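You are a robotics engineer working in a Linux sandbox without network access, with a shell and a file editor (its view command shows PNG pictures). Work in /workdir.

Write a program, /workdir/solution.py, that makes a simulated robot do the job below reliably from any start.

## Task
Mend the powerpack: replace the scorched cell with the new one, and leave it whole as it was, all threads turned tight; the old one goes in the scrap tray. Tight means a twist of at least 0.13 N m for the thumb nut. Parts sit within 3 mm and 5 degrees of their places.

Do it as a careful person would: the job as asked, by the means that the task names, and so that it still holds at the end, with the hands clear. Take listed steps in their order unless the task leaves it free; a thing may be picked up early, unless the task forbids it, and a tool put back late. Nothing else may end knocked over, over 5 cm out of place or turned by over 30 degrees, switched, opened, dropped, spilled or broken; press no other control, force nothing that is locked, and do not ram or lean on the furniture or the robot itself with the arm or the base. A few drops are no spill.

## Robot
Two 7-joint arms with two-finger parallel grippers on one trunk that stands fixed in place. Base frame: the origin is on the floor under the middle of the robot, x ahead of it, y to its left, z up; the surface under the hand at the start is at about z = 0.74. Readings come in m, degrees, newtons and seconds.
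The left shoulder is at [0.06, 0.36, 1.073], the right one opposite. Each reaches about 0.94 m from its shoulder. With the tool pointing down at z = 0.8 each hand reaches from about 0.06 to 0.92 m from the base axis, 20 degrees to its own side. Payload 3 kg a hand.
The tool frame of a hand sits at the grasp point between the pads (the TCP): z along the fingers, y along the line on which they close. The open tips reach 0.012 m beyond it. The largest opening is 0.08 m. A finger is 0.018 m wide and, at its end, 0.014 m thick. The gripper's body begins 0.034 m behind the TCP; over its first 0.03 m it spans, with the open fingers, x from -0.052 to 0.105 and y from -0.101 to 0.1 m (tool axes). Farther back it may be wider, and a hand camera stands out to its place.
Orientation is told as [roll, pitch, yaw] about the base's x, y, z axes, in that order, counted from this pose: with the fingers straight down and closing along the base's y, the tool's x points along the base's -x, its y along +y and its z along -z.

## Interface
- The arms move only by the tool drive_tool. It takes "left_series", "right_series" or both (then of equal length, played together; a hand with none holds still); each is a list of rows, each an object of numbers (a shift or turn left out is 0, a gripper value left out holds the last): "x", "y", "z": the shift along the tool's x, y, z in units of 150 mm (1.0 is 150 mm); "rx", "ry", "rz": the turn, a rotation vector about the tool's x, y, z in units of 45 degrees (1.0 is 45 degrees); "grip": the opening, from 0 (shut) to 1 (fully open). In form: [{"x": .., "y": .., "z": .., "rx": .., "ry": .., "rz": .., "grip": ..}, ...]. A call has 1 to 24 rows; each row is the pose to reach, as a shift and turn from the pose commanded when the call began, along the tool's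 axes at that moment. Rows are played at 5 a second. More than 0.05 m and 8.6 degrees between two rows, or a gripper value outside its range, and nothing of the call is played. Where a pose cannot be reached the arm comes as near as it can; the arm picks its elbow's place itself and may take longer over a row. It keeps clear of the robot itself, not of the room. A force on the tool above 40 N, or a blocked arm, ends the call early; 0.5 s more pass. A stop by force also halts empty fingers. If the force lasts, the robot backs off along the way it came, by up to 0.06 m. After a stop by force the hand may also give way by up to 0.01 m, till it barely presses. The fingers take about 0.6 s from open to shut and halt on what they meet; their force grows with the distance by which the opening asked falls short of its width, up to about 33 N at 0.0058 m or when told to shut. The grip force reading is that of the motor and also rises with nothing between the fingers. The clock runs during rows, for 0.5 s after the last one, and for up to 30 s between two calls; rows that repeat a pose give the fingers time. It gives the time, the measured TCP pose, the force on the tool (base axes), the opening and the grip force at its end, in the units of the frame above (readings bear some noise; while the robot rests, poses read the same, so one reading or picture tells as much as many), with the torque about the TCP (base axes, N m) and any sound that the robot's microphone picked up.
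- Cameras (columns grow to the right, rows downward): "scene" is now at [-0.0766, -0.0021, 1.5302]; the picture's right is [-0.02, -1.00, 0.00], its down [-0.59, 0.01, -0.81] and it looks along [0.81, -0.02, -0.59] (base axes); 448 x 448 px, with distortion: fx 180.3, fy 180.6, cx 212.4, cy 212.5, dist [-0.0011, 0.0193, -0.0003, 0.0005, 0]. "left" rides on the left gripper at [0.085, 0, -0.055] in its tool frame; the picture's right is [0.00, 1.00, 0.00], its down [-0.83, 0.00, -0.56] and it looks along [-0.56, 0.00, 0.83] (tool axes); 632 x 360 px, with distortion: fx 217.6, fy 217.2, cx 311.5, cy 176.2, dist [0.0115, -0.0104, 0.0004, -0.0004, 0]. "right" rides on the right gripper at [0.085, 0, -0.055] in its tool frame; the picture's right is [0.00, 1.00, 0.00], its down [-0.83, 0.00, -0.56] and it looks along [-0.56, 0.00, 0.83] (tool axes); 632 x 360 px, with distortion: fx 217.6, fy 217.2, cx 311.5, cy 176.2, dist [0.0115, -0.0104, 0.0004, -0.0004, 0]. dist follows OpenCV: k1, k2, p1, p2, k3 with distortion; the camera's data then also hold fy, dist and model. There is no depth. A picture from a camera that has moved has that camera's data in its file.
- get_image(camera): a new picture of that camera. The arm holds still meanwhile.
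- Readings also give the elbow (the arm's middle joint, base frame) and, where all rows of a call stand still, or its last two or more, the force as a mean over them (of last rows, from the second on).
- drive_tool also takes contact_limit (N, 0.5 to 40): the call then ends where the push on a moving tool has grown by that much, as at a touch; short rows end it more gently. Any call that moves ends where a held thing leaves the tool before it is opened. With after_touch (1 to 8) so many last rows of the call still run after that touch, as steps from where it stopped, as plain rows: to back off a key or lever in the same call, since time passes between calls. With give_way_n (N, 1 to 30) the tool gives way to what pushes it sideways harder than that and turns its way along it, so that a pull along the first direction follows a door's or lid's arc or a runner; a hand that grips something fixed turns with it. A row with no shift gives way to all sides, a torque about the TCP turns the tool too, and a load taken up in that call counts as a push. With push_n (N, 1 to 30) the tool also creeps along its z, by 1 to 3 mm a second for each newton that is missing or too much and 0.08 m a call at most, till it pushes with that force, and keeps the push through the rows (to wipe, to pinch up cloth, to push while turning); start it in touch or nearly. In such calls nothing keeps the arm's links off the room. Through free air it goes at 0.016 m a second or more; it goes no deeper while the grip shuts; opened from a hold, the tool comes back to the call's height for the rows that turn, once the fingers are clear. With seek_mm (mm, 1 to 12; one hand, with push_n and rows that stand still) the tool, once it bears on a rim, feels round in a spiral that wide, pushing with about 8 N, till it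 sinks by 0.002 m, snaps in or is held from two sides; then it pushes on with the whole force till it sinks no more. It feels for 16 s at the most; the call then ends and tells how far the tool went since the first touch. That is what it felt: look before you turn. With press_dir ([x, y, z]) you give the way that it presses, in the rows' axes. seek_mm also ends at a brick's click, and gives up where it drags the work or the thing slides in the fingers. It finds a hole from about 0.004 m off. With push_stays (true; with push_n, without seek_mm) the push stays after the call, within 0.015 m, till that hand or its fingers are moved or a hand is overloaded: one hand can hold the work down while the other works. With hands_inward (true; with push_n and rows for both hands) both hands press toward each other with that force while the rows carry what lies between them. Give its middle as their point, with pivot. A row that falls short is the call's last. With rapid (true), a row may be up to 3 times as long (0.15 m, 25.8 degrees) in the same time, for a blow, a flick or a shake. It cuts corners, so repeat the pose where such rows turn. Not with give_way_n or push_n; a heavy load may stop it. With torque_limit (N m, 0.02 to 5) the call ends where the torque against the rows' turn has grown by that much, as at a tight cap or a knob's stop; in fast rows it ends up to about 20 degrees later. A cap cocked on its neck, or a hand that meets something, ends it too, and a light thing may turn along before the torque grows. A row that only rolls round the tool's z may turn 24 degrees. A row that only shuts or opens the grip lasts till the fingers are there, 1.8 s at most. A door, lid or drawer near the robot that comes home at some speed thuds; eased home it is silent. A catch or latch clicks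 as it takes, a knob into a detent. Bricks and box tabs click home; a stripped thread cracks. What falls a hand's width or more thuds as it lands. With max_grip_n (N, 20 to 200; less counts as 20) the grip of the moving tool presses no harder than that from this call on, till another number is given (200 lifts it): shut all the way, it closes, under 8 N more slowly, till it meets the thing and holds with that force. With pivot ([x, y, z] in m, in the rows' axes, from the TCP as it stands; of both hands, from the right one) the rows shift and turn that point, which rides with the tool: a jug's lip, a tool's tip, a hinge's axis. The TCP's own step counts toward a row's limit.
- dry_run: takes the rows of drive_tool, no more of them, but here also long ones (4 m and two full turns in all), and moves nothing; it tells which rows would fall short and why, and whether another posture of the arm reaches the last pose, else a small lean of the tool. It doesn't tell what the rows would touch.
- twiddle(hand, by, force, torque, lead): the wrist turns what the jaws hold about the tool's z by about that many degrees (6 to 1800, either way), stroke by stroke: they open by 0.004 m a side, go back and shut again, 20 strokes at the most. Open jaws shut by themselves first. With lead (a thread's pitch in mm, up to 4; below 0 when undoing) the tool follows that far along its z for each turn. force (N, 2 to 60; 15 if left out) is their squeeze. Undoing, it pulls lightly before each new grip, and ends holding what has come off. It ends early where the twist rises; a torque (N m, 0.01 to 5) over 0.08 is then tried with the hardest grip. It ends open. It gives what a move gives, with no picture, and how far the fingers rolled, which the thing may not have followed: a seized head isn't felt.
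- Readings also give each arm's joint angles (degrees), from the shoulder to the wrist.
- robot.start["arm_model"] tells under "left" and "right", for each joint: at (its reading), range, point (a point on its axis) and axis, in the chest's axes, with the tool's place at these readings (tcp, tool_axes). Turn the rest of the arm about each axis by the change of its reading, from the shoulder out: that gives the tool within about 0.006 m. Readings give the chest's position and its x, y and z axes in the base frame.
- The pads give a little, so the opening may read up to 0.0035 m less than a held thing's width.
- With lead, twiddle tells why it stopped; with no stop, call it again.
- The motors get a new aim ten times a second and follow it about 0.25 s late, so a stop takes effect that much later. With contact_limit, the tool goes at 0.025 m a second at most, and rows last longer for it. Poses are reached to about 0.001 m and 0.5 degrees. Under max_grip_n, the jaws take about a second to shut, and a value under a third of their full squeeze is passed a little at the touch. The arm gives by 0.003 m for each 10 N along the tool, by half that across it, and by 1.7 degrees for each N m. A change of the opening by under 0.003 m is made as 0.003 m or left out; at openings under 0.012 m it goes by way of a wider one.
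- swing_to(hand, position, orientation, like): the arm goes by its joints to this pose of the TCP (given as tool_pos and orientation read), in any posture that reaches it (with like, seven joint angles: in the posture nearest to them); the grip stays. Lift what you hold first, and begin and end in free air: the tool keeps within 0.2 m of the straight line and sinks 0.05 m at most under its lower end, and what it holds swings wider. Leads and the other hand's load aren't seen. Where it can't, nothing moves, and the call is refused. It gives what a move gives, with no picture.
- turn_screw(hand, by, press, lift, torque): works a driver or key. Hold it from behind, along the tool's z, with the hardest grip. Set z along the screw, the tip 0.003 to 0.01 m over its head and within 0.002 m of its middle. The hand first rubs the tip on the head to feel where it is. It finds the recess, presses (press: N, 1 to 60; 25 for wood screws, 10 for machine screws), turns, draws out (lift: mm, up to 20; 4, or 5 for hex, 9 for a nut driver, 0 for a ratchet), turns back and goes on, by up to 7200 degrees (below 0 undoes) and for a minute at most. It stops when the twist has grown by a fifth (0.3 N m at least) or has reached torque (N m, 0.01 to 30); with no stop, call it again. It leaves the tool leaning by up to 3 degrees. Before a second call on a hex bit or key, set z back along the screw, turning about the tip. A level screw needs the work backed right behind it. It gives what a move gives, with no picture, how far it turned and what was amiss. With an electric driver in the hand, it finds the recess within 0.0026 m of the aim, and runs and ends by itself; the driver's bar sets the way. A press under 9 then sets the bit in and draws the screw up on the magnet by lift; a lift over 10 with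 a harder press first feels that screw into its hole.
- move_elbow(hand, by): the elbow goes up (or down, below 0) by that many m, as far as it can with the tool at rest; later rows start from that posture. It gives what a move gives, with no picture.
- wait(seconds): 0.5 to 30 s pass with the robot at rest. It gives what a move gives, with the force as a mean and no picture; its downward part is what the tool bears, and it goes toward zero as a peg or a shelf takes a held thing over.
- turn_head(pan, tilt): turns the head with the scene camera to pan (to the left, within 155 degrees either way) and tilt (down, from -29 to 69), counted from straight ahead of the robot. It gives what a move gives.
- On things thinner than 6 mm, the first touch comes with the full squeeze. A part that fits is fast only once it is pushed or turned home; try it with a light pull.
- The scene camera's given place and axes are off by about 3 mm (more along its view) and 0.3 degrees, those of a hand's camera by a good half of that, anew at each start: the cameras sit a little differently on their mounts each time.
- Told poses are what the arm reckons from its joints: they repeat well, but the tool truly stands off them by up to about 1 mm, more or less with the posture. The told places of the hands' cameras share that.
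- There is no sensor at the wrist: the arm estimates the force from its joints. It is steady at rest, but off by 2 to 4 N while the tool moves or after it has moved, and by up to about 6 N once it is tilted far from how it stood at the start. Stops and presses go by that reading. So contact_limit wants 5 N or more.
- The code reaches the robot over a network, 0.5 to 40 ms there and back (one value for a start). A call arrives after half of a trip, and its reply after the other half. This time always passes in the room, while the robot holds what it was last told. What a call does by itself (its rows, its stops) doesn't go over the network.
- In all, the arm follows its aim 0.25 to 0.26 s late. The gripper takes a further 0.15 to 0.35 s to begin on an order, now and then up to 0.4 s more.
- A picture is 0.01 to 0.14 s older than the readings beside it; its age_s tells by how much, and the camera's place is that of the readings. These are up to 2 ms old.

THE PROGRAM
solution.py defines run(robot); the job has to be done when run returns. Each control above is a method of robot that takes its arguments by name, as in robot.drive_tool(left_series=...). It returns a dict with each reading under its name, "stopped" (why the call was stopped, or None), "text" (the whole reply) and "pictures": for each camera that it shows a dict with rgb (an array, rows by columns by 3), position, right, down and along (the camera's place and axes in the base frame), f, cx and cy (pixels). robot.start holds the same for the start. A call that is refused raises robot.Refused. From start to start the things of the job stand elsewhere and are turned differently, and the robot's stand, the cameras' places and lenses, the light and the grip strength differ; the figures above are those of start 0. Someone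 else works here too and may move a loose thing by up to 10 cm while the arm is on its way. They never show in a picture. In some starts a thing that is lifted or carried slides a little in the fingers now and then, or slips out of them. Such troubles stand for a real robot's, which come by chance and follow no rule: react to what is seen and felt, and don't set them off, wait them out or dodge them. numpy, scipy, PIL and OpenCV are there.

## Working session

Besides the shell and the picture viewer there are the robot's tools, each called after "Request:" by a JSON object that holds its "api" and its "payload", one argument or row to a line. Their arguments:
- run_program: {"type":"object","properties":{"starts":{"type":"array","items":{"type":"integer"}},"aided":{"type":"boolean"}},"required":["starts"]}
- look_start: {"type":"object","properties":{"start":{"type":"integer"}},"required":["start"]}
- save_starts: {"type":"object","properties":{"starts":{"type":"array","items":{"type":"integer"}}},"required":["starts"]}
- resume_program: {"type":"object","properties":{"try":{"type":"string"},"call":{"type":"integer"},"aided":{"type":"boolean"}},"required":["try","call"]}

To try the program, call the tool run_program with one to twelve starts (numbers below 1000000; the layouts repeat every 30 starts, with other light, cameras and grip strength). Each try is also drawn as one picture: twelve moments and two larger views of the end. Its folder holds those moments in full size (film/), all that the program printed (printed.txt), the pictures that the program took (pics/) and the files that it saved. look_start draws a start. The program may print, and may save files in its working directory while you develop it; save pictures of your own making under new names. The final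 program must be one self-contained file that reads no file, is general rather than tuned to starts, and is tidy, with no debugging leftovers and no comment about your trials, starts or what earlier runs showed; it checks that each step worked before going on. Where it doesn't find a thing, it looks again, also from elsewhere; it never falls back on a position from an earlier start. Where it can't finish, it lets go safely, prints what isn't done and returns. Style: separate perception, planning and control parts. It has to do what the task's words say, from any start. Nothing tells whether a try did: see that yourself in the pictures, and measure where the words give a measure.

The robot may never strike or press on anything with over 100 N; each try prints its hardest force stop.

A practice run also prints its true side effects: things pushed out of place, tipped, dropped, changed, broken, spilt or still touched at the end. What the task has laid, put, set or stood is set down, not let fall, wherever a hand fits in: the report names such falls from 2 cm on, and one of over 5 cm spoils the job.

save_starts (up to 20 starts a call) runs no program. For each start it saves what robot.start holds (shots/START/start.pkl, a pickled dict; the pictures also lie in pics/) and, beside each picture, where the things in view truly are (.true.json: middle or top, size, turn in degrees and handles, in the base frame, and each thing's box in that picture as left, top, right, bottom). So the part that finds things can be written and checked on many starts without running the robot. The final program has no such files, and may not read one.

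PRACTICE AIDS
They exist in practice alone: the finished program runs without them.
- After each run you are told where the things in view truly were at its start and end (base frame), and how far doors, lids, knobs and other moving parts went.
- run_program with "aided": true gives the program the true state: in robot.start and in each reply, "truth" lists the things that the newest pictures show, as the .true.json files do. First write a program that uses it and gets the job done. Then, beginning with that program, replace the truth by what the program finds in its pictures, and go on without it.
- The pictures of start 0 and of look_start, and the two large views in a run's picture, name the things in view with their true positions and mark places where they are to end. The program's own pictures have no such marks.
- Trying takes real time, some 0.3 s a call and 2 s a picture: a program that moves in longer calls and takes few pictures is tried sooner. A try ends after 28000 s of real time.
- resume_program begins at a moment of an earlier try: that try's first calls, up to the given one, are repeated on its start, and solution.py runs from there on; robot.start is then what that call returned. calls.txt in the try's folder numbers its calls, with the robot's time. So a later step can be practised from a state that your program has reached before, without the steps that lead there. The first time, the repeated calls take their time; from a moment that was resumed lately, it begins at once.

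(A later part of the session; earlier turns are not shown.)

Request:
{"api": "run_program", "payload": {
  "starts": [25,31,33,34,36,38,39,40,41,43,44,45],
  "aided": true
}}

```text
start 25: the program ran to its end; ended at 1226 s after 361 calls; force stops 0; side effects: none; picture: runs/047_start25/film.png
truly, at the start (base frame, m): cell frame middle [0.613, 0.005, 0.81], turned -90.0 degrees; contact lid middle [0.613, 0.005, 0.822], turned -90.0 degrees; battery cell middle [0.613, 0.039, 0.781], turned -90.0 degrees; battery cell middle [0.613, 0.017, 0.781], turned -90.0 degrees; new cell middle [0.517, 0.173, 0.773], turned 72.0 degrees; battery cell middle [0.613, -0.029, 0.781], turned -90.0 degrees; thumb nut middle [0.613, 0.068, 0.836], turned -90.0 degrees; thumb nut middle [0.613, -0.058, 0.836], turned -90.0 degrees; scorched cell middle [0.613, -0.006, 0.781], turned -90.0 degrees; scrap tray top [0.524, 0.006, 0.744], turned 11.0 degrees; grey keycap middle [0.643, 0.29, 0.745], turned -90.0 degrees; teal keycap middle [0.643, 0.338, 0.745], turned -83.0 degrees; orange keycap middle [0.644, 0.242, 0.745], turned -90.0 degrees; orange keycap middle [0.696, 0.29, 0.745], turned -97.0 degrees; teal keycap middle [0.696, 0.338, 0.745], turned -83.0 degrees; grey keycap middle [0.696, 0.242, 0.745], turned -97.0 degrees
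truly, at the end (base frame, m): cell frame middle [0.613, 0.005, 0.81], turned -90.0 degrees; contact lid middle [0.613, 0.005, 0.822], turned -90.0 degrees; battery cell middle [0.613, 0.038, 0.781], turned -90.0 degrees; battery cell middle [0.613, 0.016, 0.781], turned -90.0 degrees; new cell middle [0.613, -0.007, 0.781], turned 72.0 degrees; battery cell middle [0.613, -0.029, 0.781], turned -90.0 degrees; thumb nut middle [0.613, 0.068, 0.836], turned -58.0 degrees; thumb nut middle [0.612, -0.058, 0.836], turned 16.0 degrees; scorched cell middle [0.523, 0.007, 0.777], turned -91.0 degrees; scrap tray top [0.524, 0.006, 0.744], turned 11.0 degrees; screen spray middle [0.44, -0.394, 0.795], turned -90.0 degrees; air blower middle [0.435, -0.327, 0.798], turned -90.0 degrees; putty pot middle [0.525, -0.367, 0.769], turned -90.0 degrees; red lens brush middle [0.43, -0.262, 0.788], turned -90.0 degrees; lens fluid bottle middle [0.53, -0.297, 0.774], turned -90.0 degrees; swab tube middle [0.52, -0.244, 0.785], turned -90.0 degrees
The powerpack is mended.

start 31: the program ran to its end; ended at 1251 s after 364 calls; force stops 0; side effects: none; picture: runs/047_start31/film.png
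truly, at the start (base frame, m): cell frame middle [0.563, -0.045, 0.81], turned -90.0 degrees; contact lid middle [0.563, -0.045, 0.822], turned -90.0 degrees; battery cell middle [0.563, -0.011, 0.781], turned -90.0 degrees; battery cell middle [0.563, -0.034, 0.781], turned -90.0 degrees; new cell middle [0.443, 0.103, 0.773], turned 100.0 degrees; battery cell middle [0.563, -0.079, 0.781], turned -90.0 degrees; thumb nut middle [0.563, 0.018, 0.836], turned -90.0 degrees; thumb nut middle [0.563, -0.108, 0.836], turned -90.0 degrees; scorched cell middle [0.563, -0.056, 0.781], turned -90.0 degrees; scrap tray top [0.585, -0.195, 0.744], turned -90.0 degrees; swab tube middle [0.47, -0.294, 0.785], turned -90.0 degrees; red lens brush middle [0.38, -0.312, 0.788], turned -90.0 degrees; lens fluid bottle middle [0.48, -0.347, 0.774], turned -90.0 degrees; air blower middle [0.385, -0.377, 0.798], turned -90.0 degrees; putty pot middle [0.475, -0.417, 0.769], turned -90.0 degrees; cleaning caddy middle [0.483, -0.372, 0.752], turned -90.0 degrees
truly, at the end (base frame, m): cell frame middle [0.563, -0.045, 0.81], turned -90.0 degrees; contact lid middle [0.563, -0.045, 0.822], turned -90.0 degrees; battery cell middle [0.563, -0.012, 0.781], turned -90.0 degrees; battery cell middle [0.563, -0.034, 0.781], turned -90.0 degrees; new cell middle [0.563, -0.057, 0.781], turned 100.0 degrees; battery cell middle [0.563, -0.079, 0.781], turned -90.0 degrees; thumb nut middle [0.563, 0.018, 0.836], turned 152.0 degrees; thumb nut middle [0.564, -0.108, 0.836], turned 14.0 degrees; scorched cell middle [0.586, -0.192, 0.777], turned -90.0 degrees; scrap tray top [0.585, -0.195, 0.744], turned -90.0 degrees; screen spray middle [0.39, -0.444, 0.795], turned -90.0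 degrees; air blower middle [0.385, -0.377, 0.798], turned -90.0 degrees; putty pot middle [0.475, -0.417, 0.769], turned -90.0 degrees; red lens brush middle [0.38, -0.312, 0.788], turned -90.0 degrees; lens fluid bottle middle [0.48, -0.347, 0.774], turned -90.0 degrees; swab tube middle [0.47, -0.294, 0.785], turned -90.0 degrees
The powerpack is mended.

start 33: the program ran to its end; ended at 1049 s after 553 calls; force stops 0; side effects: none; picture: runs/047_start33/film.png
truly, at the start (base frame, m): contact lid middle [0.513, 0.055, 0.822], turned -90.0 degrees; new cell middle [0.463, 0.266, 0.773], turned 59.0 degrees; thumb nut middle [0.513, 0.118, 0.836], turned -90.0 degrees; thumb nut middle [0.513, -0.008, 0.836], turned -90.0 degrees; scrap tray top [0.468, -0.091, 0.744], turned 11.0 degrees; swab tube middle [0.42, -0.194, 0.785], turned -90.0 degrees; scrap tray middle [0.468, -0.091, 0.752], turned 11.0 degrees; powerpack base middle [0.513, 0.055, 0.79], turned -90.0 degrees; lens fluid bottle middle [0.43, -0.247, 0.774], turned -90.0 degrees; red lens brush middle [0.33, -0.212, 0.788], turned -90.0 degrees; cleaning caddy middle [0.433, -0.272, 0.752], turned -90.0 degrees; grey keycap middle [0.596, 0.292, 0.745], turned -97.0 degrees; orange keycap middle [0.596, 0.34, 0.745], turned -97.0 degrees; orange keycap middle [0.543, 0.292, 0.745], turned -90.0 degrees; air blower middle [0.335, -0.277, 0.798], turned -90.0 degrees; grey keycap middle [0.543, 0.34, 0.745], turned -90.0 degrees
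truly, at the end (base frame, m): cell frame middle [0.384, -0.058, 0.744], turned -91.0 degrees; contact lid middle [0.352, 0.205, 0.747], turned -88.0 degrees; battery cell middle [0.512, 0.089, 0.781], turned -88.0 degrees; battery cell middle [0.512, 0.067, 0.781], turned -89.0 degrees; new cell middle [0.513, 0.045, 0.781], turned 60.0 degrees; battery cell middle [0.514, 0.022, 0.781], turned -88.0 degrees; thumb nut middle [0.419, 0.043, 0.746], turned 51.0 degrees; thumb nut middle [0.372, 0.061, 0.746], turned 0.0 degrees; scorched cell middle [0.468, -0.088, 0.777], turned -90.0 degrees; scrap tray top [0.468, -0.091, 0.744], turned 11.0 degrees; screen spray middle [0.34, -0.344, 0.795], turned -90.0 degrees; putty pot middle [0.425, -0.317, 0.769], turned -90.0 degrees; air blower middle [0.335, -0.277, 0.798], turned -90.0 degrees; keypad base middle [0.545, 0.54, 0.755], turned -90.0 degrees; lens fluid bottle middle [0.43, -0.247, 0.774], turned -90.0 degrees; red lens brush middle [0.33, -0.212, 0.788], turned -90.0 degrees
While trying to take the second thumb nut off: the thumb nut has left the fingers.
While trying to put the frame back: the fingers met something on the way down.
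While trying to put the frame back: the frame is not seen in one place.
While trying to put the frame back: the frame is not seen in one place.
While trying to put the frame back: the frame is not seen in one place.
While trying to put the frame back: the frame is not seen in one place.
While trying to put the frame back: the frame is not seen in one place.
While trying to put the frame back: the frame is not seen in one place.
While trying to put the frame back: the frame is not seen in one place.
Stopped: too many tries to put the frame back.
Not done: put the frame back; put the lid back; screw the first thumb nut on; screw the second thumb nut on; tighten the first thumb nut; tighten the second thumb nut; see that the scorched cell is still in the tray.

start 34: the program ran to its end; ended at 1224 s after 349 calls; force stops 0; side effects: none; picture: runs/047_start34/film.png
truly, at the start (base frame, m): cell frame middle [0.613, 0.005, 0.81], turned -90.0 degrees; contact lid middle [0.613, 0.005, 0.822], turned -90.0 degrees; battery cell middle [0.613, 0.039, 0.781], turned -90.0 degrees; battery cell middle [0.613, 0.016, 0.781], turned -90.0 degrees; new cell middle [0.448, 0.121, 0.773], turned 37.0 degrees; battery cell middle [0.613, -0.029, 0.781], turned -90.0 degrees; thumb nut middle [0.613, 0.068, 0.836], turned -90.0 degrees; thumb nut middle [0.613, -0.058, 0.836], turned -90.0 degrees; scorched cell middle [0.613, -0.006, 0.781], turned -90.0 degrees; scrap tray top [0.614, -0.144, 0.744], turned -107.0 degrees; swab tube middle [0.52, -0.244, 0.785], turned -90.0 degrees; red lens brush middle [0.43, -0.262, 0.788], turned -90.0 degrees; orange keycap middle [0.644, 0.242, 0.745], turned -90.0 degrees; cell stand middle [0.613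, 0.155, 0.751], turned -90.0 degrees; grey keycap middle [0.644, 0.29, 0.745], turned -90.0 degrees; lens fluid bottle middle [0.53, -0.297, 0.774], turned -90.0 degrees
truly, at the end (base frame, m): cell frame middle [0.613, 0.004, 0.81], turned -90.0 degrees; contact lid middle [0.613, 0.004, 0.822], turned -90.0 degrees; battery cell middle [0.613, 0.037, 0.781], turned -90.0 degrees; battery cell middle [0.613, 0.015, 0.781], turned -90.0 degrees; new cell middle [0.614, -0.008, 0.781], turned 37.0 degrees; battery cell middle [0.614, -0.03, 0.781], turned -90.0 degrees; thumb nut middle [0.613, 0.066, 0.836], turned -18.0 degrees; thumb nut middle [0.614, -0.06, 0.836], turned -77.0 degrees; scorched cell middle [0.615, -0.142, 0.777], turned -90.0 degrees; scrap tray top [0.614, -0.144, 0.744], turned -107.0 degrees; screen spray middle [0.44, -0.394, 0.795], turned -90.0 degrees; air blower middle [0.435, -0.327, 0.798], turned -90.0 degrees; putty pot middle [0.525, -0.367, 0.769], turned -90.0 degrees; red lens brush middle [0.43, -0.262, 0.788], turned -90.0 degrees; lens fluid bottle middle [0.53, -0.297, 0.774], turned -90.0 degrees; swab tube middle [0.52, -0.244, 0.785], turned -90.0 degrees
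While trying to take the second thumb nut off: the thumb nut has left the fingers.
The powerpack is mended.

start 36: the program ran to its end; ended at 1331 s after 426 calls; force stops 0; side effects: none; picture: runs/047_start36/film.png
truly, at the start (base frame, m): cell frame middle [0.513, 0.005, 0.81], turned -90.0 degrees; contact lid middle [0.513, 0.005, 0.822], turned -90.0 degrees; new cell middle [0.351, 0.109, 0.773], turned 143.0 degrees; thumb nut middle [0.513, 0.068, 0.836], turned -90.0 degrees; thumb nut middle [0.513, -0.058, 0.836], turned -90.0 degrees; scrap tray top [0.535, -0.145, 0.744], turned -90.0 degrees; scrap tray middle [0.535, -0.145, 0.752], turned -90.0 degrees; green cloth middle [0.755, -0.397, 0.758], its own corners [[0.816, -0.3, 0.743], [0.733, -0.369, 0.741], [0.672, -0.501, 0.741], [0.827, -0.375, 0.741]], 22% lying open; cleaning caddy middle [0.433, -0.322, 0.752], turned -90.0 degrees; swab tube middle [0.42, -0.244, 0.785], turned -90.0 degrees; lens fluid bottle middle [0.43, -0.297, 0.774], turned -90.0 degrees; grey keycap middle [0.596, 0.242, 0.745], turned -97.0 degrees; orange keycap middle [0.544, 0.242, 0.745], turned -90.0 degrees; orange keycap middle [0.596, 0.29, 0.745], turned -97.0 degrees; putty pot middle [0.425, -0.367, 0.769], turned -90.0 degrees; grey keycap middle [0.543, 0.29, 0.745], turned -90.0 degrees
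truly, at the end (base frame, m): cell frame middle [0.513, 0.005, 0.81], turned -90.0 degrees; contact lid middle [0.513, 0.004, 0.822], turned -90.0 degrees; battery cell middle [0.513, 0.038, 0.781], turned -89.0 degrees; battery cell middle [0.513, 0.016, 0.781], turned -90.0 degrees; new cell middle [0.514, -0.007, 0.781], turned 144.0 degrees; battery cell middle [0.514, -0.029, 0.781], turned -90.0 degrees; thumb nut middle [0.513, 0.068, 0.836], turned 119.0 degrees; thumb nut middle [0.513, -0.058, 0.836], turned -22.0 degrees; scorched cell middle [0.535, -0.143, 0.777], turned -90.0 degrees; scrap tray top [0.535, -0.145, 0.744], turned -90.0 degrees; screen spray middle [0.34, -0.394, 0.795], turned -90.0 degrees; putty pot middle [0.425, -0.367, 0.769], turned -90.0 degrees; air blower middle [0.335, -0.327, 0.798], turned -90.0 degrees; red lens brush middle [0.33, -0.262, 0.788], turned -90.0 degrees; lens fluid bottle middle [0.43, -0.297, 0.774], turned -90.0 degrees; swab tube middle [0.42, -0.244, 0.785], turned -90.0 degrees
The powerpack is mended.

start 38: the program ran to its end; ended at 1168 s after 324 calls; force stops 0; side effects: none; picture: runs/047_start38/film.png
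truly, at the start (base frame, m): cell frame middle [0.563, 0.055, 0.81], turned -90.0 degrees; contact lid middle [0.563, 0.055, 0.822], turned -90.0 degrees; battery cell middle [0.563, 0.089, 0.781], turned -90.0 degrees; battery cell middle [0.563, 0.066, 0.781], turned -90.0 degrees; new cell middle [0.62, 0.14, 0.773], turned -51.0 degrees; battery cell middle [0.563, 0.021, 0.781], turned -90.0 degrees; thumb nut middle [0.563, 0.118, 0.836], turned -90.0 degrees; thumb nut middle [0.563, -0.008, 0.836], turned -90.0 degrees; scorched cell middle [0.563, 0.044, 0.781], turned -90.0 degrees; scrap tray top [0.593, -0.102, 0.744], turned 178.0 degrees; swab tube middle [0.47, -0.194, 0.785], turned -90.0 degrees; cell stand middle [0.563, 0.205, 0.751], turned -90.0 degrees; orange keycap middle [0.593, 0.292, 0.745], turned -90.0 degrees; grey keycap middle [0.593, 0.34, 0.745], turned -90.0 degrees; lens fluid bottle middle [0.48, -0.247, 0.774], turned -90.0 degrees; teal keycap middle [0.593, 0.388, 0.745], turned -83.0 degrees
truly, at the end (base frame, m): cell frame middle [0.564, 0.055, 0.81], turned -90.0 degrees; contact lid middle [0.564, 0.055, 0.822], turned -90.0 degrees; battery cell middle [0.564, 0.089, 0.781], turned -89.0 degrees; battery cell middle [0.564, 0.067, 0.781], turned -89.0 degrees; new cell middle [0.564, 0.044, 0.781], turned -11.0 degrees; battery cell middle [0.564, 0.021, 0.781], turned -90.0 degrees; thumb nut middle [0.563, 0.118, 0.836], turned -63.0 degrees; thumb nut middle [0.564, -0.008, 0.836], turned -40.0 degrees; scorched cell middle [0.594, -0.1, 0.777], turned -75.0 degrees; scrap tray top [0.593, -0.102, 0.744], turned 178.0 degrees; screen spray middle [0.39, -0.344, 0.795], turned -90.0 degrees; air blower middle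 [0.385, -0.277, 0.798], turned -90.0 degrees; putty pot middle [0.475, -0.317, 0.769], turned -90.0 degrees; red lens brush middle [0.38, -0.212, 0.788], turned -90.0 degrees; keypad base middle [0.595, 0.54, 0.755], turned -90.0 degrees; lens fluid bottle middle [0.48, -0.247, 0.774], turned -90.0 degrees
The powerpack is mended.

start 39: the program ran to its end; ended at 873 s after 316 calls; force stops 0; side effects: none; picture: runs/047_start39/film.png
truly, at the start (base frame, m): cell frame middle [0.513, 0.005, 0.81], turned -90.0 degrees; contact lid middle [0.513, 0.005, 0.822], turned -90.0 degrees; new cell middle [0.6, 0.039, 0.773], turned -91.0 degrees; thumb nut middle [0.513, 0.068, 0.836], turned -90.0 degrees; thumb nut middle [0.513, -0.058, 0.836], turned -90.0 degrees; scrap tray top [0.611, -0.068, 0.744], turned -157.0 degrees; cleaning caddy middle [0.433, -0.322, 0.752], turned -90.0 degrees; swab tube middle [0.42, -0.244, 0.785], turned -90.0 degrees; lens fluid bottle middle [0.43, -0.297, 0.774], turned -90.0 degrees; green cloth middle [0.755, -0.397, 0.758], its own corners [[0.816, -0.301, 0.743], [0.733, -0.369, 0.741], [0.672, -0.502, 0.741], [0.827, -0.375, 0.741]], 22% lying open; putty pot middle [0.425, -0.367, 0.769], turned -90.0 degrees; cell stand middle [0.513, 0.155, 0.751], turned -90.0 degrees; scrap tray middle [0.611, -0.068, 0.752], turned -157.0 degrees; orange keycap middle [0.544, 0.242, 0.745], turned -90.0 degrees; grey keycap middle [0.544, 0.29, 0.745], turned -90.0 degrees; grey keycap middle [0.596, 0.242, 0.745], turned -97.0 degrees
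truly, at the end (base frame, m): cell frame middle [0.348, 0.213, 0.745], turned -89.0 degrees; contact lid middle [0.372, 0.26, 0.756], turned -179.0 degrees; battery cell middle [0.512, 0.039, 0.781], turned -89.0 degrees; battery cell middle [0.512, 0.017, 0.781], turned -89.0 degrees; new cell middle [0.512, -0.006, 0.781], turned -105.0 degrees; battery cell middle [0.513, -0.028, 0.781], turned -89.0 degrees; thumb nut middle [0.332, 0.068, 0.746], turned 179.0 degrees; thumb nut middle [0.372, 0.004, 0.746], turned 3.0 degrees; scorched cell middle [0.611, -0.067, 0.777], turned -75.0 degrees; scrap tray top [0.611, -0.068, 0.744], turned -157.0 degrees; screen spray middle [0.34, -0.394, 0.795], turned -90.0 degrees; putty pot middle [0.425, -0.367, 0.769], turned -90.0 degrees; air blower middle [0.335, -0.327, 0.798], turned -90.0 degrees; red lens brush middle [0.33, -0.262, 0.788], turned -90.0 degrees; lens fluid bottle middle [0.43, -0.297, 0.774], turned -90.0 degrees; swab tube middle [0.42, -0.244, 0.785], turned -90.0 degrees
Stopped: the frame is not to be seen.
Not done: find the frame; put the frame back; put the lid back; screw the first thumb nut on; screw the second thumb nut on; tighten the first thumb nut; tighten the second thumb nut; see that the scorched cell is still in the tray.

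start 40: the program ran to its end; ended at 1391 s after 442 calls; force stops 0; side effects: none; picture: runs/047_start40/film.png
truly, at the start (base frame, m): cell frame middle [0.513, 0.005, 0.81], turned -90.0 degrees; contact lid middle [0.513, 0.005, 0.822], turned -90.0 degrees; new cell middle [0.418, 0.023, 0.773], turned 156.0 degrees; thumb nut middle [0.513, 0.068, 0.836], turned -90.0 degrees; thumb nut middle [0.513, -0.058, 0.836], turned -90.0 degrees; scrap tray top [0.535, -0.145, 0.744], turned -90.0 degrees; cell stand middle [0.513, 0.155, 0.751], turned -90.0 degrees; swab tube middle [0.42, -0.244, 0.785], turned -90.0 degrees; orange keycap middle [0.544, 0.242, 0.745], turned -90.0 degrees; lens fluid bottle middle [0.43, -0.297, 0.774], turned -90.0 degrees; cleaning caddy middle [0.433, -0.322, 0.752], turned -90.0 degrees; grey keycap middle [0.596, 0.242, 0.745], turned -97.0 degrees; grey keycap middle [0.543, 0.29, 0.745], turned -90.0 degrees; putty pot middle [0.425, -0.367, 0.769], turned -90.0 degrees; orange keycap middle [0.596, 0.29, 0.745], turned -97.0 degrees; scrap tray middle [0.535, -0.145, 0.752], turned -90.0 degrees
truly, at the end (base frame, m): cell frame middle [0.514, 0.005, 0.81], turned -90.0 degrees; contact lid middle [0.514, 0.005, 0.822], turned -90.0 degrees; battery cell middle [0.514, 0.038, 0.781], turned -90.0 degrees; battery cell middle [0.513, 0.016, 0.781], turned -90.0 degrees; new cell middle [0.513, -0.007, 0.781], turned 80.0 degrees; battery cell middle [0.513, -0.029, 0.781], turned -91.0 degrees; thumb nut middle [0.514, 0.068, 0.836], turned -72.0 degrees; thumb nut middle [0.513, -0.058, 0.836], turned -93.0 degrees; scorched cell middle [0.536, -0.143, 0.777], turned -90.0 degrees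; scrap tray top [0.535, -0.145, 0.744], turned -90.0 degrees; screen spray middle [0.34, -0.394, 0.795], turned -90.0 degrees; putty pot middle [0.425, -0.367, 0.769], turned -90.0 degrees; air blower middle [0.335, -0.327, 0.798], turned -90.0 degrees; red lens brush middle [0.33, -0.262, 0.788], turned -90.0 degrees; lens fluid bottle middle [0.43, -0.297, 0.774], turned -90.0 degrees; swab tube middle [0.42, -0.244, 0.785], turned -90.0 degrees
While trying to take the first thumb nut off: the thumb nut has left the fingers.
While trying to put the new cell in: the new cell has left the fingers.
The powerpack is mended.

start 41: the program ran to its end; ended at 1200 s after 349 calls; force stops 0; side effects: none; picture: runs/047_start41/film.png
truly, at the start (base frame, m): contact lid middle [0.563, 0.055, 0.822], turned -90.0 degrees; new cell middle [0.5, -0.029, 0.773], turned -102.0 degrees; thumb nut middle [0.563, 0.118, 0.836], turned -90.0 degrees; thumb nut middle [0.563, -0.008, 0.836], turned -90.0 degrees; scrap tray top [0.585, -0.095, 0.744], turned -90.0 degrees; swab tube middle [0.47, -0.194, 0.785], turned -90.0 degrees; scrap tray middle [0.585, -0.095, 0.752], turned -90.0 degrees; lens fluid bottle middle [0.48, -0.247, 0.774], turned -90.0 degrees; cleaning caddy middle [0.483, -0.272, 0.752], turned -90.0 degrees; red lens brush middle [0.38, -0.212, 0.788], turned -90.0 degrees; putty pot middle [0.475, -0.317, 0.769], turned -90.0 degrees; powerpack base middle [0.563, 0.055, 0.79], turned -90.0 degrees; air blower middle [0.385, -0.277, 0.798], turned -90.0 degrees; cell stand middle [0.563, 0.205, 0.751], turned -90.0 degrees; orange keycap middle [0.593, 0.292, 0.745], turned -90.0 degrees; screen spray middle [0.39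, -0.344, 0.795], turned -90.0 degrees
truly, at the end (base frame, m): cell frame middle [0.563, 0.056, 0.81], turned -90.0 degrees; contact lid middle [0.563, 0.056, 0.822], turned -90.0 degrees; battery cell middle [0.563, 0.089, 0.781], turned -90.0 degrees; battery cell middle [0.563, 0.067, 0.781], turned -90.0 degrees; new cell middle [0.563, 0.044, 0.781], turned -57.0 degrees; battery cell middle [0.563, 0.022, 0.781], turned -90.0 degrees; thumb nut middle [0.563, 0.119, 0.836], turned -33.0 degrees; thumb nut middle [0.563, -0.007, 0.836], turned 21.0 degrees; scorched cell middle [0.585, -0.093, 0.777], turned -97.0 degrees; scrap tray top [0.585, -0.095, 0.744], turned -90.0 degrees; screen spray middle [0.39, -0.344, 0.795], turned -90.0 degrees; air blower middle [0.385, -0.277, 0.798], turned -90.0 degrees; putty pot middle [0.475, -0.317, 0.769], turned -90.0 degrees; red lens brush middle [0.38, -0.212, 0.788], turned -90.0 degrees; keypad base middle [0.595, 0.54, 0.755], turned -90.0 degrees; lens fluid bottle middle [0.48, -0.247, 0.774], turned -90.0 degrees
The powerpack is mended.

start 43: the program ran to its end; ended at 1219 s after 360 calls; force stops 0; side effects: none; picture: runs/047_start43/film.png
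truly, at the start (base frame, m): cell frame middle [0.513, 0.005, 0.81], turned -90.0 degrees; contact lid middle [0.513, 0.005, 0.822], turned -90.0 degrees; new cell middle [0.589, 0.152, 0.773], turned -136.0 degrees; thumb nut middle [0.513, 0.068, 0.836], turned -90.0 degrees; thumb nut middle [0.513, -0.058, 0.836], turned -90.0 degrees; scrap tray top [0.535, -0.145, 0.744], turned -90.0 degrees; grey keycap middle [0.543, 0.29, 0.745], turned -90.0 degrees; orange keycap middle [0.544, 0.242, 0.745], turned -90.0 degrees; teal keycap middle [0.543, 0.338, 0.745], turned -83.0 degrees; orange keycap middle [0.596, 0.29, 0.745], turned -97.0 degrees; grey keycap middle [0.596, 0.242, 0.745], turned -97.0 degrees; teal keycap middle [0.596, 0.338, 0.745], turned -83.0 degrees; cell stand middle [0.513, 0.155, 0.751], turned -90.0 degrees; swab tube middle [0.42, -0.244, 0.785], turned -90.0 degrees; black knob middle [0.675, 0.305, 0.748], turned -90.0 degrees; lens fluid bottle middle [0.43, -0.297, 0.774], turned -90.0 degrees
truly, at the end (base frame, m): cell frame middle [0.513, 0.005, 0.81], turned -90.0 degrees; contact lid middle [0.513, 0.005, 0.822], turned -90.0 degrees; battery cell middle [0.513, 0.039, 0.781], turned -89.0 degrees; battery cell middle [0.513, 0.016, 0.781], turned -90.0 degrees; new cell middle [0.513, -0.006, 0.781], turned -136.0 degrees; battery cell middle [0.513, -0.029, 0.781], turned -90.0 degrees; thumb nut middle [0.513, 0.068, 0.836], turned -102.0 degrees; thumb nut middle [0.513, -0.058, 0.836], turned 18.0 degrees; scorched cell middle [0.535, -0.143, 0.777], turned -90.0 degrees; scrap tray top [0.535, -0.145, 0.744], turned -90.0 degrees; screen spray middle [0.34, -0.394, 0.795], turned -90.0 degrees; putty pot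 middle [0.425, -0.367, 0.769], turned -90.0 degrees; air blower middle [0.335, -0.327, 0.798], turned -90.0 degrees; red lens brush middle [0.33, -0.262, 0.788], turned -90.0 degrees; lens fluid bottle middle [0.43, -0.297, 0.774], turned -90.0 degrees; swab tube middle [0.42, -0.244, 0.785], turned -90.0 degrees
The powerpack is mended.

start 44: the program ran to its end; ended at 1292 s after 406 calls; force stops 0; side effects: none; picture: runs/047_start44/film.png
truly, at the start (base frame, m): cell frame middle [0.563, -0.045, 0.81], turned -90.0 degrees; contact lid middle [0.563, -0.045, 0.822], turned -90.0 degrees; battery cell middle [0.563, -0.011, 0.781], turned -90.0 degrees; battery cell middle [0.563, -0.034, 0.781], turned -90.0 degrees; new cell middle [0.666, -0.006, 0.773], turned 140.0 degrees; battery cell middle [0.563, -0.079, 0.781], turned -90.0 degrees; thumb nut middle [0.563, 0.018, 0.836], turned -90.0 degrees; thumb nut middle [0.563, -0.108, 0.836], turned -90.0 degrees; scorched cell middle [0.563, -0.056, 0.781], turned -90.0 degrees; scrap tray top [0.48, -0.031, 0.744], turned -173.0 degrees; orange keycap middle [0.594, 0.192, 0.745], turned -90.0 degrees; cell stand middle [0.563, 0.105, 0.751], turned -90.0 degrees; grey keycap middle [0.594, 0.24, 0.745], turned -90.0 degrees; grey keycap middle [0.646, 0.192, 0.745], turned -97.0 degrees; swab tube middle [0.47, -0.294, 0.785], turned -90.0 degrees; orange keycap middle [0.646, 0.24, 0.745], turned -97.0 degrees
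truly, at the end (base frame, m): cell frame middle [0.562, -0.045, 0.81], turned -91.0 degrees; contact lid middle [0.562, -0.045, 0.822], turned -91.0 degrees; battery cell middle [0.563, -0.011, 0.781], turned -92.0 degrees; battery cell middle [0.563, -0.034, 0.781], turned -92.0 degrees; new cell middle [0.562, -0.056, 0.781], turned 122.0 degrees; battery cell middle [0.562, -0.079, 0.781], turned -92.0 degrees; thumb nut middle [0.564, 0.018, 0.836], turned -82.0 degrees; thumb nut middle [0.561, -0.108, 0.836], turned -40.0 degrees; scorched cell middle [0.48, -0.029, 0.777], turned -90.0 degrees; scrap tray top [0.48, -0.031, 0.744], turned -173.0 degrees; screen spray middle [0.39, -0.444, 0.795], turned -90.0 degrees; air blower middle [0.385, -0.377, 0.798], turned -90.0 degrees; putty pot middle [0.475, -0.417, 0.769], turned -90.0 degrees; red lens brush middle [0.38, -0.312, 0.788], turned -90.0 degrees; lens fluid bottle middle [0.48, -0.347, 0.774], turned -90.0 degrees; swab tube middle [0.47, -0.294, 0.785], turned -90.0 degrees
While trying to put the lid back: the lid lay where the fingers could not grip it.
The powerpack is mended.

start 45: the program ran to its end; ended at 1242 s after 392 calls; force stops 0; side effects: none; picture: runs/047_start45/film.png
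truly, at the start (base frame, m): cell frame middle [0.563, -0.095, 0.81], turned -90.0 degrees; contact lid middle [0.563, -0.095, 0.822], turned -90.0 degrees; new cell middle [0.5, -0.096, 0.773], turned 167.0 degrees; thumb nut middle [0.563, -0.032, 0.836], turned -90.0 degrees; thumb nut middle [0.563, -0.158, 0.836], turned -90.0 degrees; scrap tray top [0.585, -0.245, 0.744], turned -90.0 degrees; orange keycap middle [0.646, 0.19, 0.745], turned -97.0 degrees; grey keycap middle [0.594, 0.19, 0.745], turned -90.0 degrees; grey keycap middle [0.646, 0.142, 0.745], turned -97.0 degrees; orange keycap middle [0.594, 0.142, 0.745], turned -90.0 degrees; teal keycap middle [0.646, 0.238, 0.745], turned -83.0 degrees; teal keycap middle [0.594, 0.238, 0.745], turned -83.0 degrees; swab tube middle [0.47, -0.344, 0.785], turned -90.0 degrees; black knob middle [0.725, 0.205, 0.748], turned -90.0 degrees; lens fluid bottle middle [0.48, -0.397, 0.774], turned -90.0 degrees; cell stand middle [0.563, 0.055, 0.751], turned -90.0 degrees
truly, at the end (base frame, m): cell frame middle [0.562, -0.095, 0.81], turned -90.0 degrees; contact lid middle [0.562, -0.095, 0.822], turned -90.0 degrees; battery cell middle [0.563, -0.062, 0.781], turned -91.0 degrees; battery cell middle [0.563, -0.084, 0.781], turned -90.0 degrees; new cell middle [0.562, -0.106, 0.781], turned -104.0 degrees; battery cell middle [0.563, -0.129, 0.781], turned -91.0 degrees; thumb nut middle [0.563, -0.032, 0.836], turned 19.0 degrees; thumb nut middle [0.563, -0.158, 0.836], turned 0.0 degrees; scorched cell middle [0.586, -0.242, 0.777], turned -90.0 degrees; scrap tray top [0.585, -0.245, 0.744], turned -90.0 degrees; screen spray middle [0.39, -0.494, 0.795], turned -90.0 degrees; air blower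 middle [0.385, -0.427, 0.798], turned -90.0 degrees; red lens brush middle [0.38, -0.362, 0.788], turned -90.0 degrees; putty pot middle [0.475, -0.467, 0.769], turned -90.0 degrees; lens fluid bottle middle [0.48, -0.397, 0.774], turned -90.0 degrees; swab tube middle [0.47, -0.344, 0.785], turned -90.0 degrees
While trying to screw the second thumb nut on: the thumb nut has left the fingers.
The powerpack is mended.
```

```bash
cd /workdir; awk '/remove_lid/{f=1} f' runs/047_start33/trace.txt | grep -v twiddle | sed -E 's/\.0\b//g' | cut -c1-150 | head -64; echo ======; awk '/remove_lid/{f=1} f' runs/047_start39/trace.txt | grep -v twiddle| sed -E 's/\.0\b//g' | cut -c1-150 | head -60
```

```text
 514.9 #88 remove_lid
 525.4   #96 take r 0.0434 [0.1 -0 -13.3 | 0 0.1 -0] hand -0 92
 528.4 #99 set_down [352 204 741 | 0 0 91.8]
 535.2   #102 hold same [0.1 -0 -13.3 | 0 0.1 -0] centre [352.  203.1 788.1] true [0.352, 0.204, 0.788] yaw -88 tilt 0
 540.5   #105 touch 7.2 over 746.3 [352.5 203.3 753.5 | 0.1 -0.2 91.9]
 544.7   #109 sight lid True [352.2 204.3 740 | 0 0 91.9] true [0.352, 0.205, 0.747] yaw -88 tilt 0
 550.1   #113 pack [512.7 54.7 740 | 0 0 91.8] frame {} true [0.513, 0.056, 0.79] yaw -88 tilt 0
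 550.1 #113 remove_frame
 562.4   #121 take r 0.0335 [0.6 0 -13.6 | 0 -0.1 -0] hand 0 92
 565.4 #124 set_down [332 -52 740 | 0 0 91.7]
 572.6   #127 hold same [0.6 0 -13.6 | 0 -0.1 -0] centre [332.7 -52.5 785.2] true [0.333, -0.052, 0.785] yaw -88 tilt 0
 577.9   #130 touch 8.1 over 745.6 [332.7 -53.1 753.7 | 0 0 91.7]
 582.4   #134 sight frame True [332.7 -52.1 740 | 0 0 91.8] true [0.333, -0.052, 0.744] yaw -88 tilt 0
 587.8   #138 pack [512.7 54.6 740 | 0 0 91.9] oxoo {} true [0.513, 0.056, 0.79] yaw -88 tilt 0
 587.8 #138 scrap_old
 599   #144 take r 0.0172 [-0.8 -0 -62.7 | -0 0.3 -0] hand -0 92
 604.5   #148 sight scrap tray True [467.5 -89.8 740 | 0 0 101.2] true [0.468, -0.091, 0.752] yaw 11 tilt 0
 604.5 #148 set_down [467.5 -89.8 744 | 0 0 90]
 606.7   #150 hold same [-0.8 -0 -62.7 | -0 0.3 -0] centre [467.5 -89.5 817. ] true [0.468, -0.088, 0.817] yaw -90 tilt 1
 612   #153 touch 8 over 798.7 [468.7 -88.9 806.7 | 0.1 -0.1 90]
 616.2   #157 sight scorched cell True [467.6 -89.7 744 | 0 0 0] true [0.468, -0.088, 0.777] yaw -90 tilt 0
 617.5   #159 sight scrap tray True [467.5 -89.5 740 | 0 0 101.1] true [0.468, -0.091, 0.752] yaw 11 tilt 0
 621.8   #162 pack [512.6 54.7 740 | 0 0 91.9] o-oo {} true [0.513, 0.056, 0.79] yaw -88 tilt 0
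 621.8 #162 insert_new
 621.8 #162 pick_up new cell None
 628.2   #166 sight new cell True [463.7 264.9 740 | 0 0 0] true [0.463, 0.266, 0.773] yaw 59 tilt 0
 633.8   #170 take r 0.0172 [-0.8 0 -62.6 | -0 0.1 0] hand -0 90
 635.1 #171 seat [-11.3 0 8 | 0 0 0] 0.036 0.008
 642.2   #177 hold same [-0.8 0 -62.6 | -0 0.1 0] centre [512.4  43.6 897.7] true [0.512, 0.045, 0.898] yaw 60 tilt 1
 649.4   #180 touch 7.2 over 803.6 [513.4 44 810.8 | 0.1 -0.4 91.8]
 655.8   #185 pack [512.6 54.8 740 | 0 0 91.8] oooo {} true [0.513, 0.056, 0.79] yaw -88 tilt 0
 655.8 #185 replace_frame
 655.8 #185 pick_up frame [0 0 66 | 0 0 0]
 663   #189 sight frame True [333 -52.2 740 | 0 0 91.9] true [0.333, -0.052, 0.744] yaw -88 tilt 0
 667.9   #193 touch 7.6 over 753.5 [333.6 -52 761.1 | -0.4 0 92]
 667.9 PRINT While trying to put the frame back: the fingers met something on the way down.
 673.7   #197 pack [512.7 54.7 740 | 0 0 91.8] oooo {} true [0.513, 0.056, 0.79] yaw -88 tilt 0
 673.7 #197 replace_frame
 673.7 #197 pick_up frame [0 0 66 | 0 0 0]
 681   #201 sight frame True [384.6 -58.8 740 | 0 0 89] true [0.384, -0.058, 0.744] yaw -91 tilt 0
 685.6   #205 sight frame False [384.6 -58.8 740 | 0 0 89] true [0.384, -0.058, 0.744] yaw -91 tilt 0
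 685.6 #205 search frame
 688.2   #208 sight frame True [384.1 -59.1 740 | 0 0 88.9] true [0.384, -0.058, 0.744] yaw -91 tilt 0
 690.1   #210 sight frame True [383.7 -59.1 740 | 0 0 88.9] true [0.384, -0.058, 0.744] yaw -91 tilt 0
 693.8   #214 sight frame False [383.7 -59.1 740 | 0 0 88.9] true [0.384, -0.058, 0.744] yaw -91 tilt 0
 693.8 #214 search frame
 696.7   #217 sight frame True [384 -59.5 740 | 0 0 88.9] true [0.384, -0.058, 0.744] yaw -91 tilt 0
 698.5   #219 sight frame True [384.1 -59.2 740 | 0 0 88.9] true [0.384, -0.058, 0.744] yaw -91 tilt 0
 701   #222 sight frame False [384.1 -59.2 740 | 0 0 88.9] true [0.384, -0.058, 0.744] yaw -91 tilt 0
 701 #222 search frame
 703.5   #225 sight frame True [384 -59.2 740 | 0 0 89] true [0.384, -0.058, 0.744] yaw -91 tilt 0
 705.4   #227 sight frame True [384.2 -59.3 740 | 0 0 88.9] true [0.384, -0.058, 0.744] yaw -91 tilt 0
 708.1   #230 sight frame False [384.2 -59.3 740 | 0 0 88.9] true [0.384, -0.058, 0.744] yaw -91 tilt 0
 708.1 #230 search frame
 710.8   #233 sight frame True [384 -59.3 740 | 0 0 88.9] true [0.384, -0.058, 0.744] yaw -91 tilt 0
 712.7   #235 sight frame True [384 -59.3 740 | 0 0 88.8] true [0.384, -0.058, 0.744] yaw -91 tilt 0
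 712.7 PRINT While trying to put the frame back: the frame is not seen in one place.
 718.2   #239 pack [512.4 54.7 740 | 0 0 91.9] oooo {} true [0.513, 0.056, 0.79] yaw -88 tilt 0
 718.2 #239 search frame
 723   #242 sight frame True [384.1 -59.5 740 | 0 0 88.9] true [0.384, -0.058, 0.744] yaw -91 tilt 0
 724.9   #244 sight frame True [383.9 -59.1 740 | 0 0 88.9] true [0.384, -0.058, 0.744] yaw -91 tilt 0
 724.9 #244 replace_frame
 724.9 #244 pick_up frame [0 0 66 | 0 0 0]
 729.6   #248 sight frame False [383.9 -59.1 740 | 0 0 88.9] true [0.384, -0.058, 0.744] yaw -91 tilt 0
======
 512.9 #91 remove_lid
 524.2   #97 take r 0.0436 [0 0 -13.8 | 0 -0.2 0] hand 0 91
 527.3 #100 set_down [348 212 741 | 0 0 91.3]
 534.7   #103 hold same [0 0 -13.8 | 0 -0.2 0] centre [347.7 212.1 789.2] true [0.347, 0.213, 0.789] yaw -89 tilt 0
 539.6   #106 touch 15.8 over 746.8 [348.2 213 762.6 | -0.1 0.2 91.3]
 543.6   #110 sight lid True [348.1 213.4 749 | 0 0 91.1] true [0.348, 0.213, 0.756] yaw -89 tilt 0
 549   #114 pack [512.4 5.1 740 | 0 0 91.3] oxoo {} true [0.513, 0.005, 0.79] yaw -89 tilt 0
 549 #114 scrap_old
 562.1   #122 take r 0.0172 [-0.5 -0 -63.9 | -0 0.2 0] hand -0 91
 567.5   #126 sight scrap tray True [610.6 -67.6 740 | 0 0 113.4] true [0.611, -0.068, 0.752] yaw -157 tilt 0
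 567.5 #126 set_down [610.6 -67.6 744 | 0 0 105]
 574   #130 hold same [-0.5 -0 -63.9 | -0 0.2 0] centre [610.5 -67.5 816.9] true [0.61, -0.067, 0.817] yaw -75 tilt 0
 579.2   #133 touch 7.9 over 799.9 [610.6 -67.2 807.8 | 0 -0.2 105.1]
 583.9   #137 sight scorched cell True [610.4 -68.1 744 | 0 0 0] true [0.611, -0.067, 0.777] yaw -75 tilt 0
 585.2   #139 sight scrap tray True [610.3 -67.3 740 | 0 0 113.3] true [0.611, -0.068, 0.752] yaw -157 tilt 0
 589.9   #142 pack [512 5.2 740 | 0 0 91.2] o-oo {} true [0.513, 0.005, 0.79] yaw -89 tilt 0
 589.9 #142 insert_new
 589.9 #142 pick_up new cell None
 596.9   #146 sight new cell True [600.3 37.9 740 | 0 0 0] true [0.6, 0.039, 0.773] yaw -91 tilt 0
 602.5   #150 take r 0.0173 [0.2 -0 -62.9 | 0 -0 0] hand 0 105
 603.8 #151 seat [-11.3 0 8 | 0 0 0] 0.036 0.008
 609.6   #157 hold same [0.2 -0 -62.9 | 0 -0 0] centre [512.5  -5.8 898.7] true [0.512, -0.005, 0.899] yaw -104 tilt 0
 618.7   #162 touch 7.1 over 803.9 [512.7 -6 811 | 0 -0.1 90.8]
 625.2   #167 pack [512.2 5.1 740 | 0 0 91.2] oooo {} true [0.513, 0.006, 0.79] yaw -89 tilt 0
 625.2 #167 replace_frame
 625.2 #167 pick_up lid [0 0 75 | 0 -0 0]
 632.4   #171 sight lid True [347.9 212.8 749 | 0 0 91.2] true [0.348, 0.213, 0.756] yaw -89 tilt 0
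 640.4   #177 take r 0.0436 [-0.5 -0 -12 | -0 -0.1 180] hand -0 91
 643.4 #180 set_down [364 216 741 | 0 0 181.2]
 651.3   #183 hold same [-0.5 -0 -12 | -0 -0.1 180] centre [363.4 216.7 788.6] true [0.363, 0.217, 0.788] yaw -179 tilt 0
 655.9   #186 touch 16.2 over 745 [364.5 216.8 761.2 | -0.1 0 1.1]
 660.1   #190 sight lid True [364.1 216.9 749 | 0 0 181.2] true [0.363, 0.217, 0.756] yaw -179 tilt 0
 661.4 #191 pick_up lid [0 0 75 | 0 -0 0]
 669.7   #195 sight lid True [363.9 216.3 749 | 0 0 181.3] true [0.363, 0.217, 0.756] yaw -179 tilt 0
 685.8   #202 take r 0.0436 [-0.2 0 -12.5 | 0 -0 0] hand 0 1
 691 #206 seat [0 0 75 | 0 -0 0] 0.108 0.003
 697.7   #211 hold same [-0.2 0 -12.5 | 0 -0 0] centre [512.8   5.1 874.2] true [0.513, 0.006, 0.874] yaw -89 tilt 0
 704.8   #214 touch 6 over 820.5 [512.6 5.6 826.5 | -0.1 0 91.3]
 710.4   frame shows False
 713   #221 pack [512 5.6 740 | 0 0 91.2] lid {} true [0.513, 0.006, 0.79] yaw -89 tilt 0
 713 #221 remove_lid
 726.2   #229 take r 0.0436 [0.3 -0 -13.1 | 0 -0 0] hand 0 91
 729.3   not free [364 156 741 | 0 0 1.3]
 729.3 #232 set_down [372 260 741 | 0 0 1.3]
 737.3   #235 hold same [0.3 -0 -13.1 | 0 -0 0] centre [371.  259.9 788.9] true [0.37, 0.26, 0.788] yaw -179 tilt 0
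 741.9   #238 touch 16.9 over 746.1 [371.5 260.4 763 | -0.1 0 1.5]
 746.1   #242 sight lid True [372.9 261.1 740 | 0 0 0.3] true [0.372, 0.26, 0.756] yaw -179 tilt 6
 750.8   #246 pack [511.9 5.4 740 | 0 0 91.2] oooo {} true [0.513, 0.006, 0.79] yaw -89 tilt 0
 750.8 #246 search frame
 755.8   #249 sight frame False None 
 759.3   #251 sight frame False None 
 765.9   #254 sight frame False None 
 769.1   #257 sight frame False None 
 775.8   #260 sight frame False None 
 777.9   #262 sight frame False None 
 784.7   #265 sight frame False None 
 787.4   #267 sight frame False None 
 791.1   #269 sight frame False None 
 794.8   #271 sight frame False None 
 796.7   #273 sight frame False None 
```

```bash
cd /workdir/dev && cat show.py; python3 show.py 047_start39:171,195,232,249 047_start33:201,205
```

```text
from tools import *
ims=[]
for a in sys.argv[1:]:
    run,ns=a.split(':'); f={l['n']:l['file'] for l in entries(run)}
    for n in map(int,ns.split(',')):
        k=min(f,key=lambda x:abs(x-n)); im=cv2.imread(f[k]); cv2.putText(im,'%s %d'%(run,k),(2,12),0,0.45,(0,255,255),1); ims.append(im)
mont(ims,2,1.25 if len(ims)<=4 else 1.1,out='/workdir/v/a.png')
```

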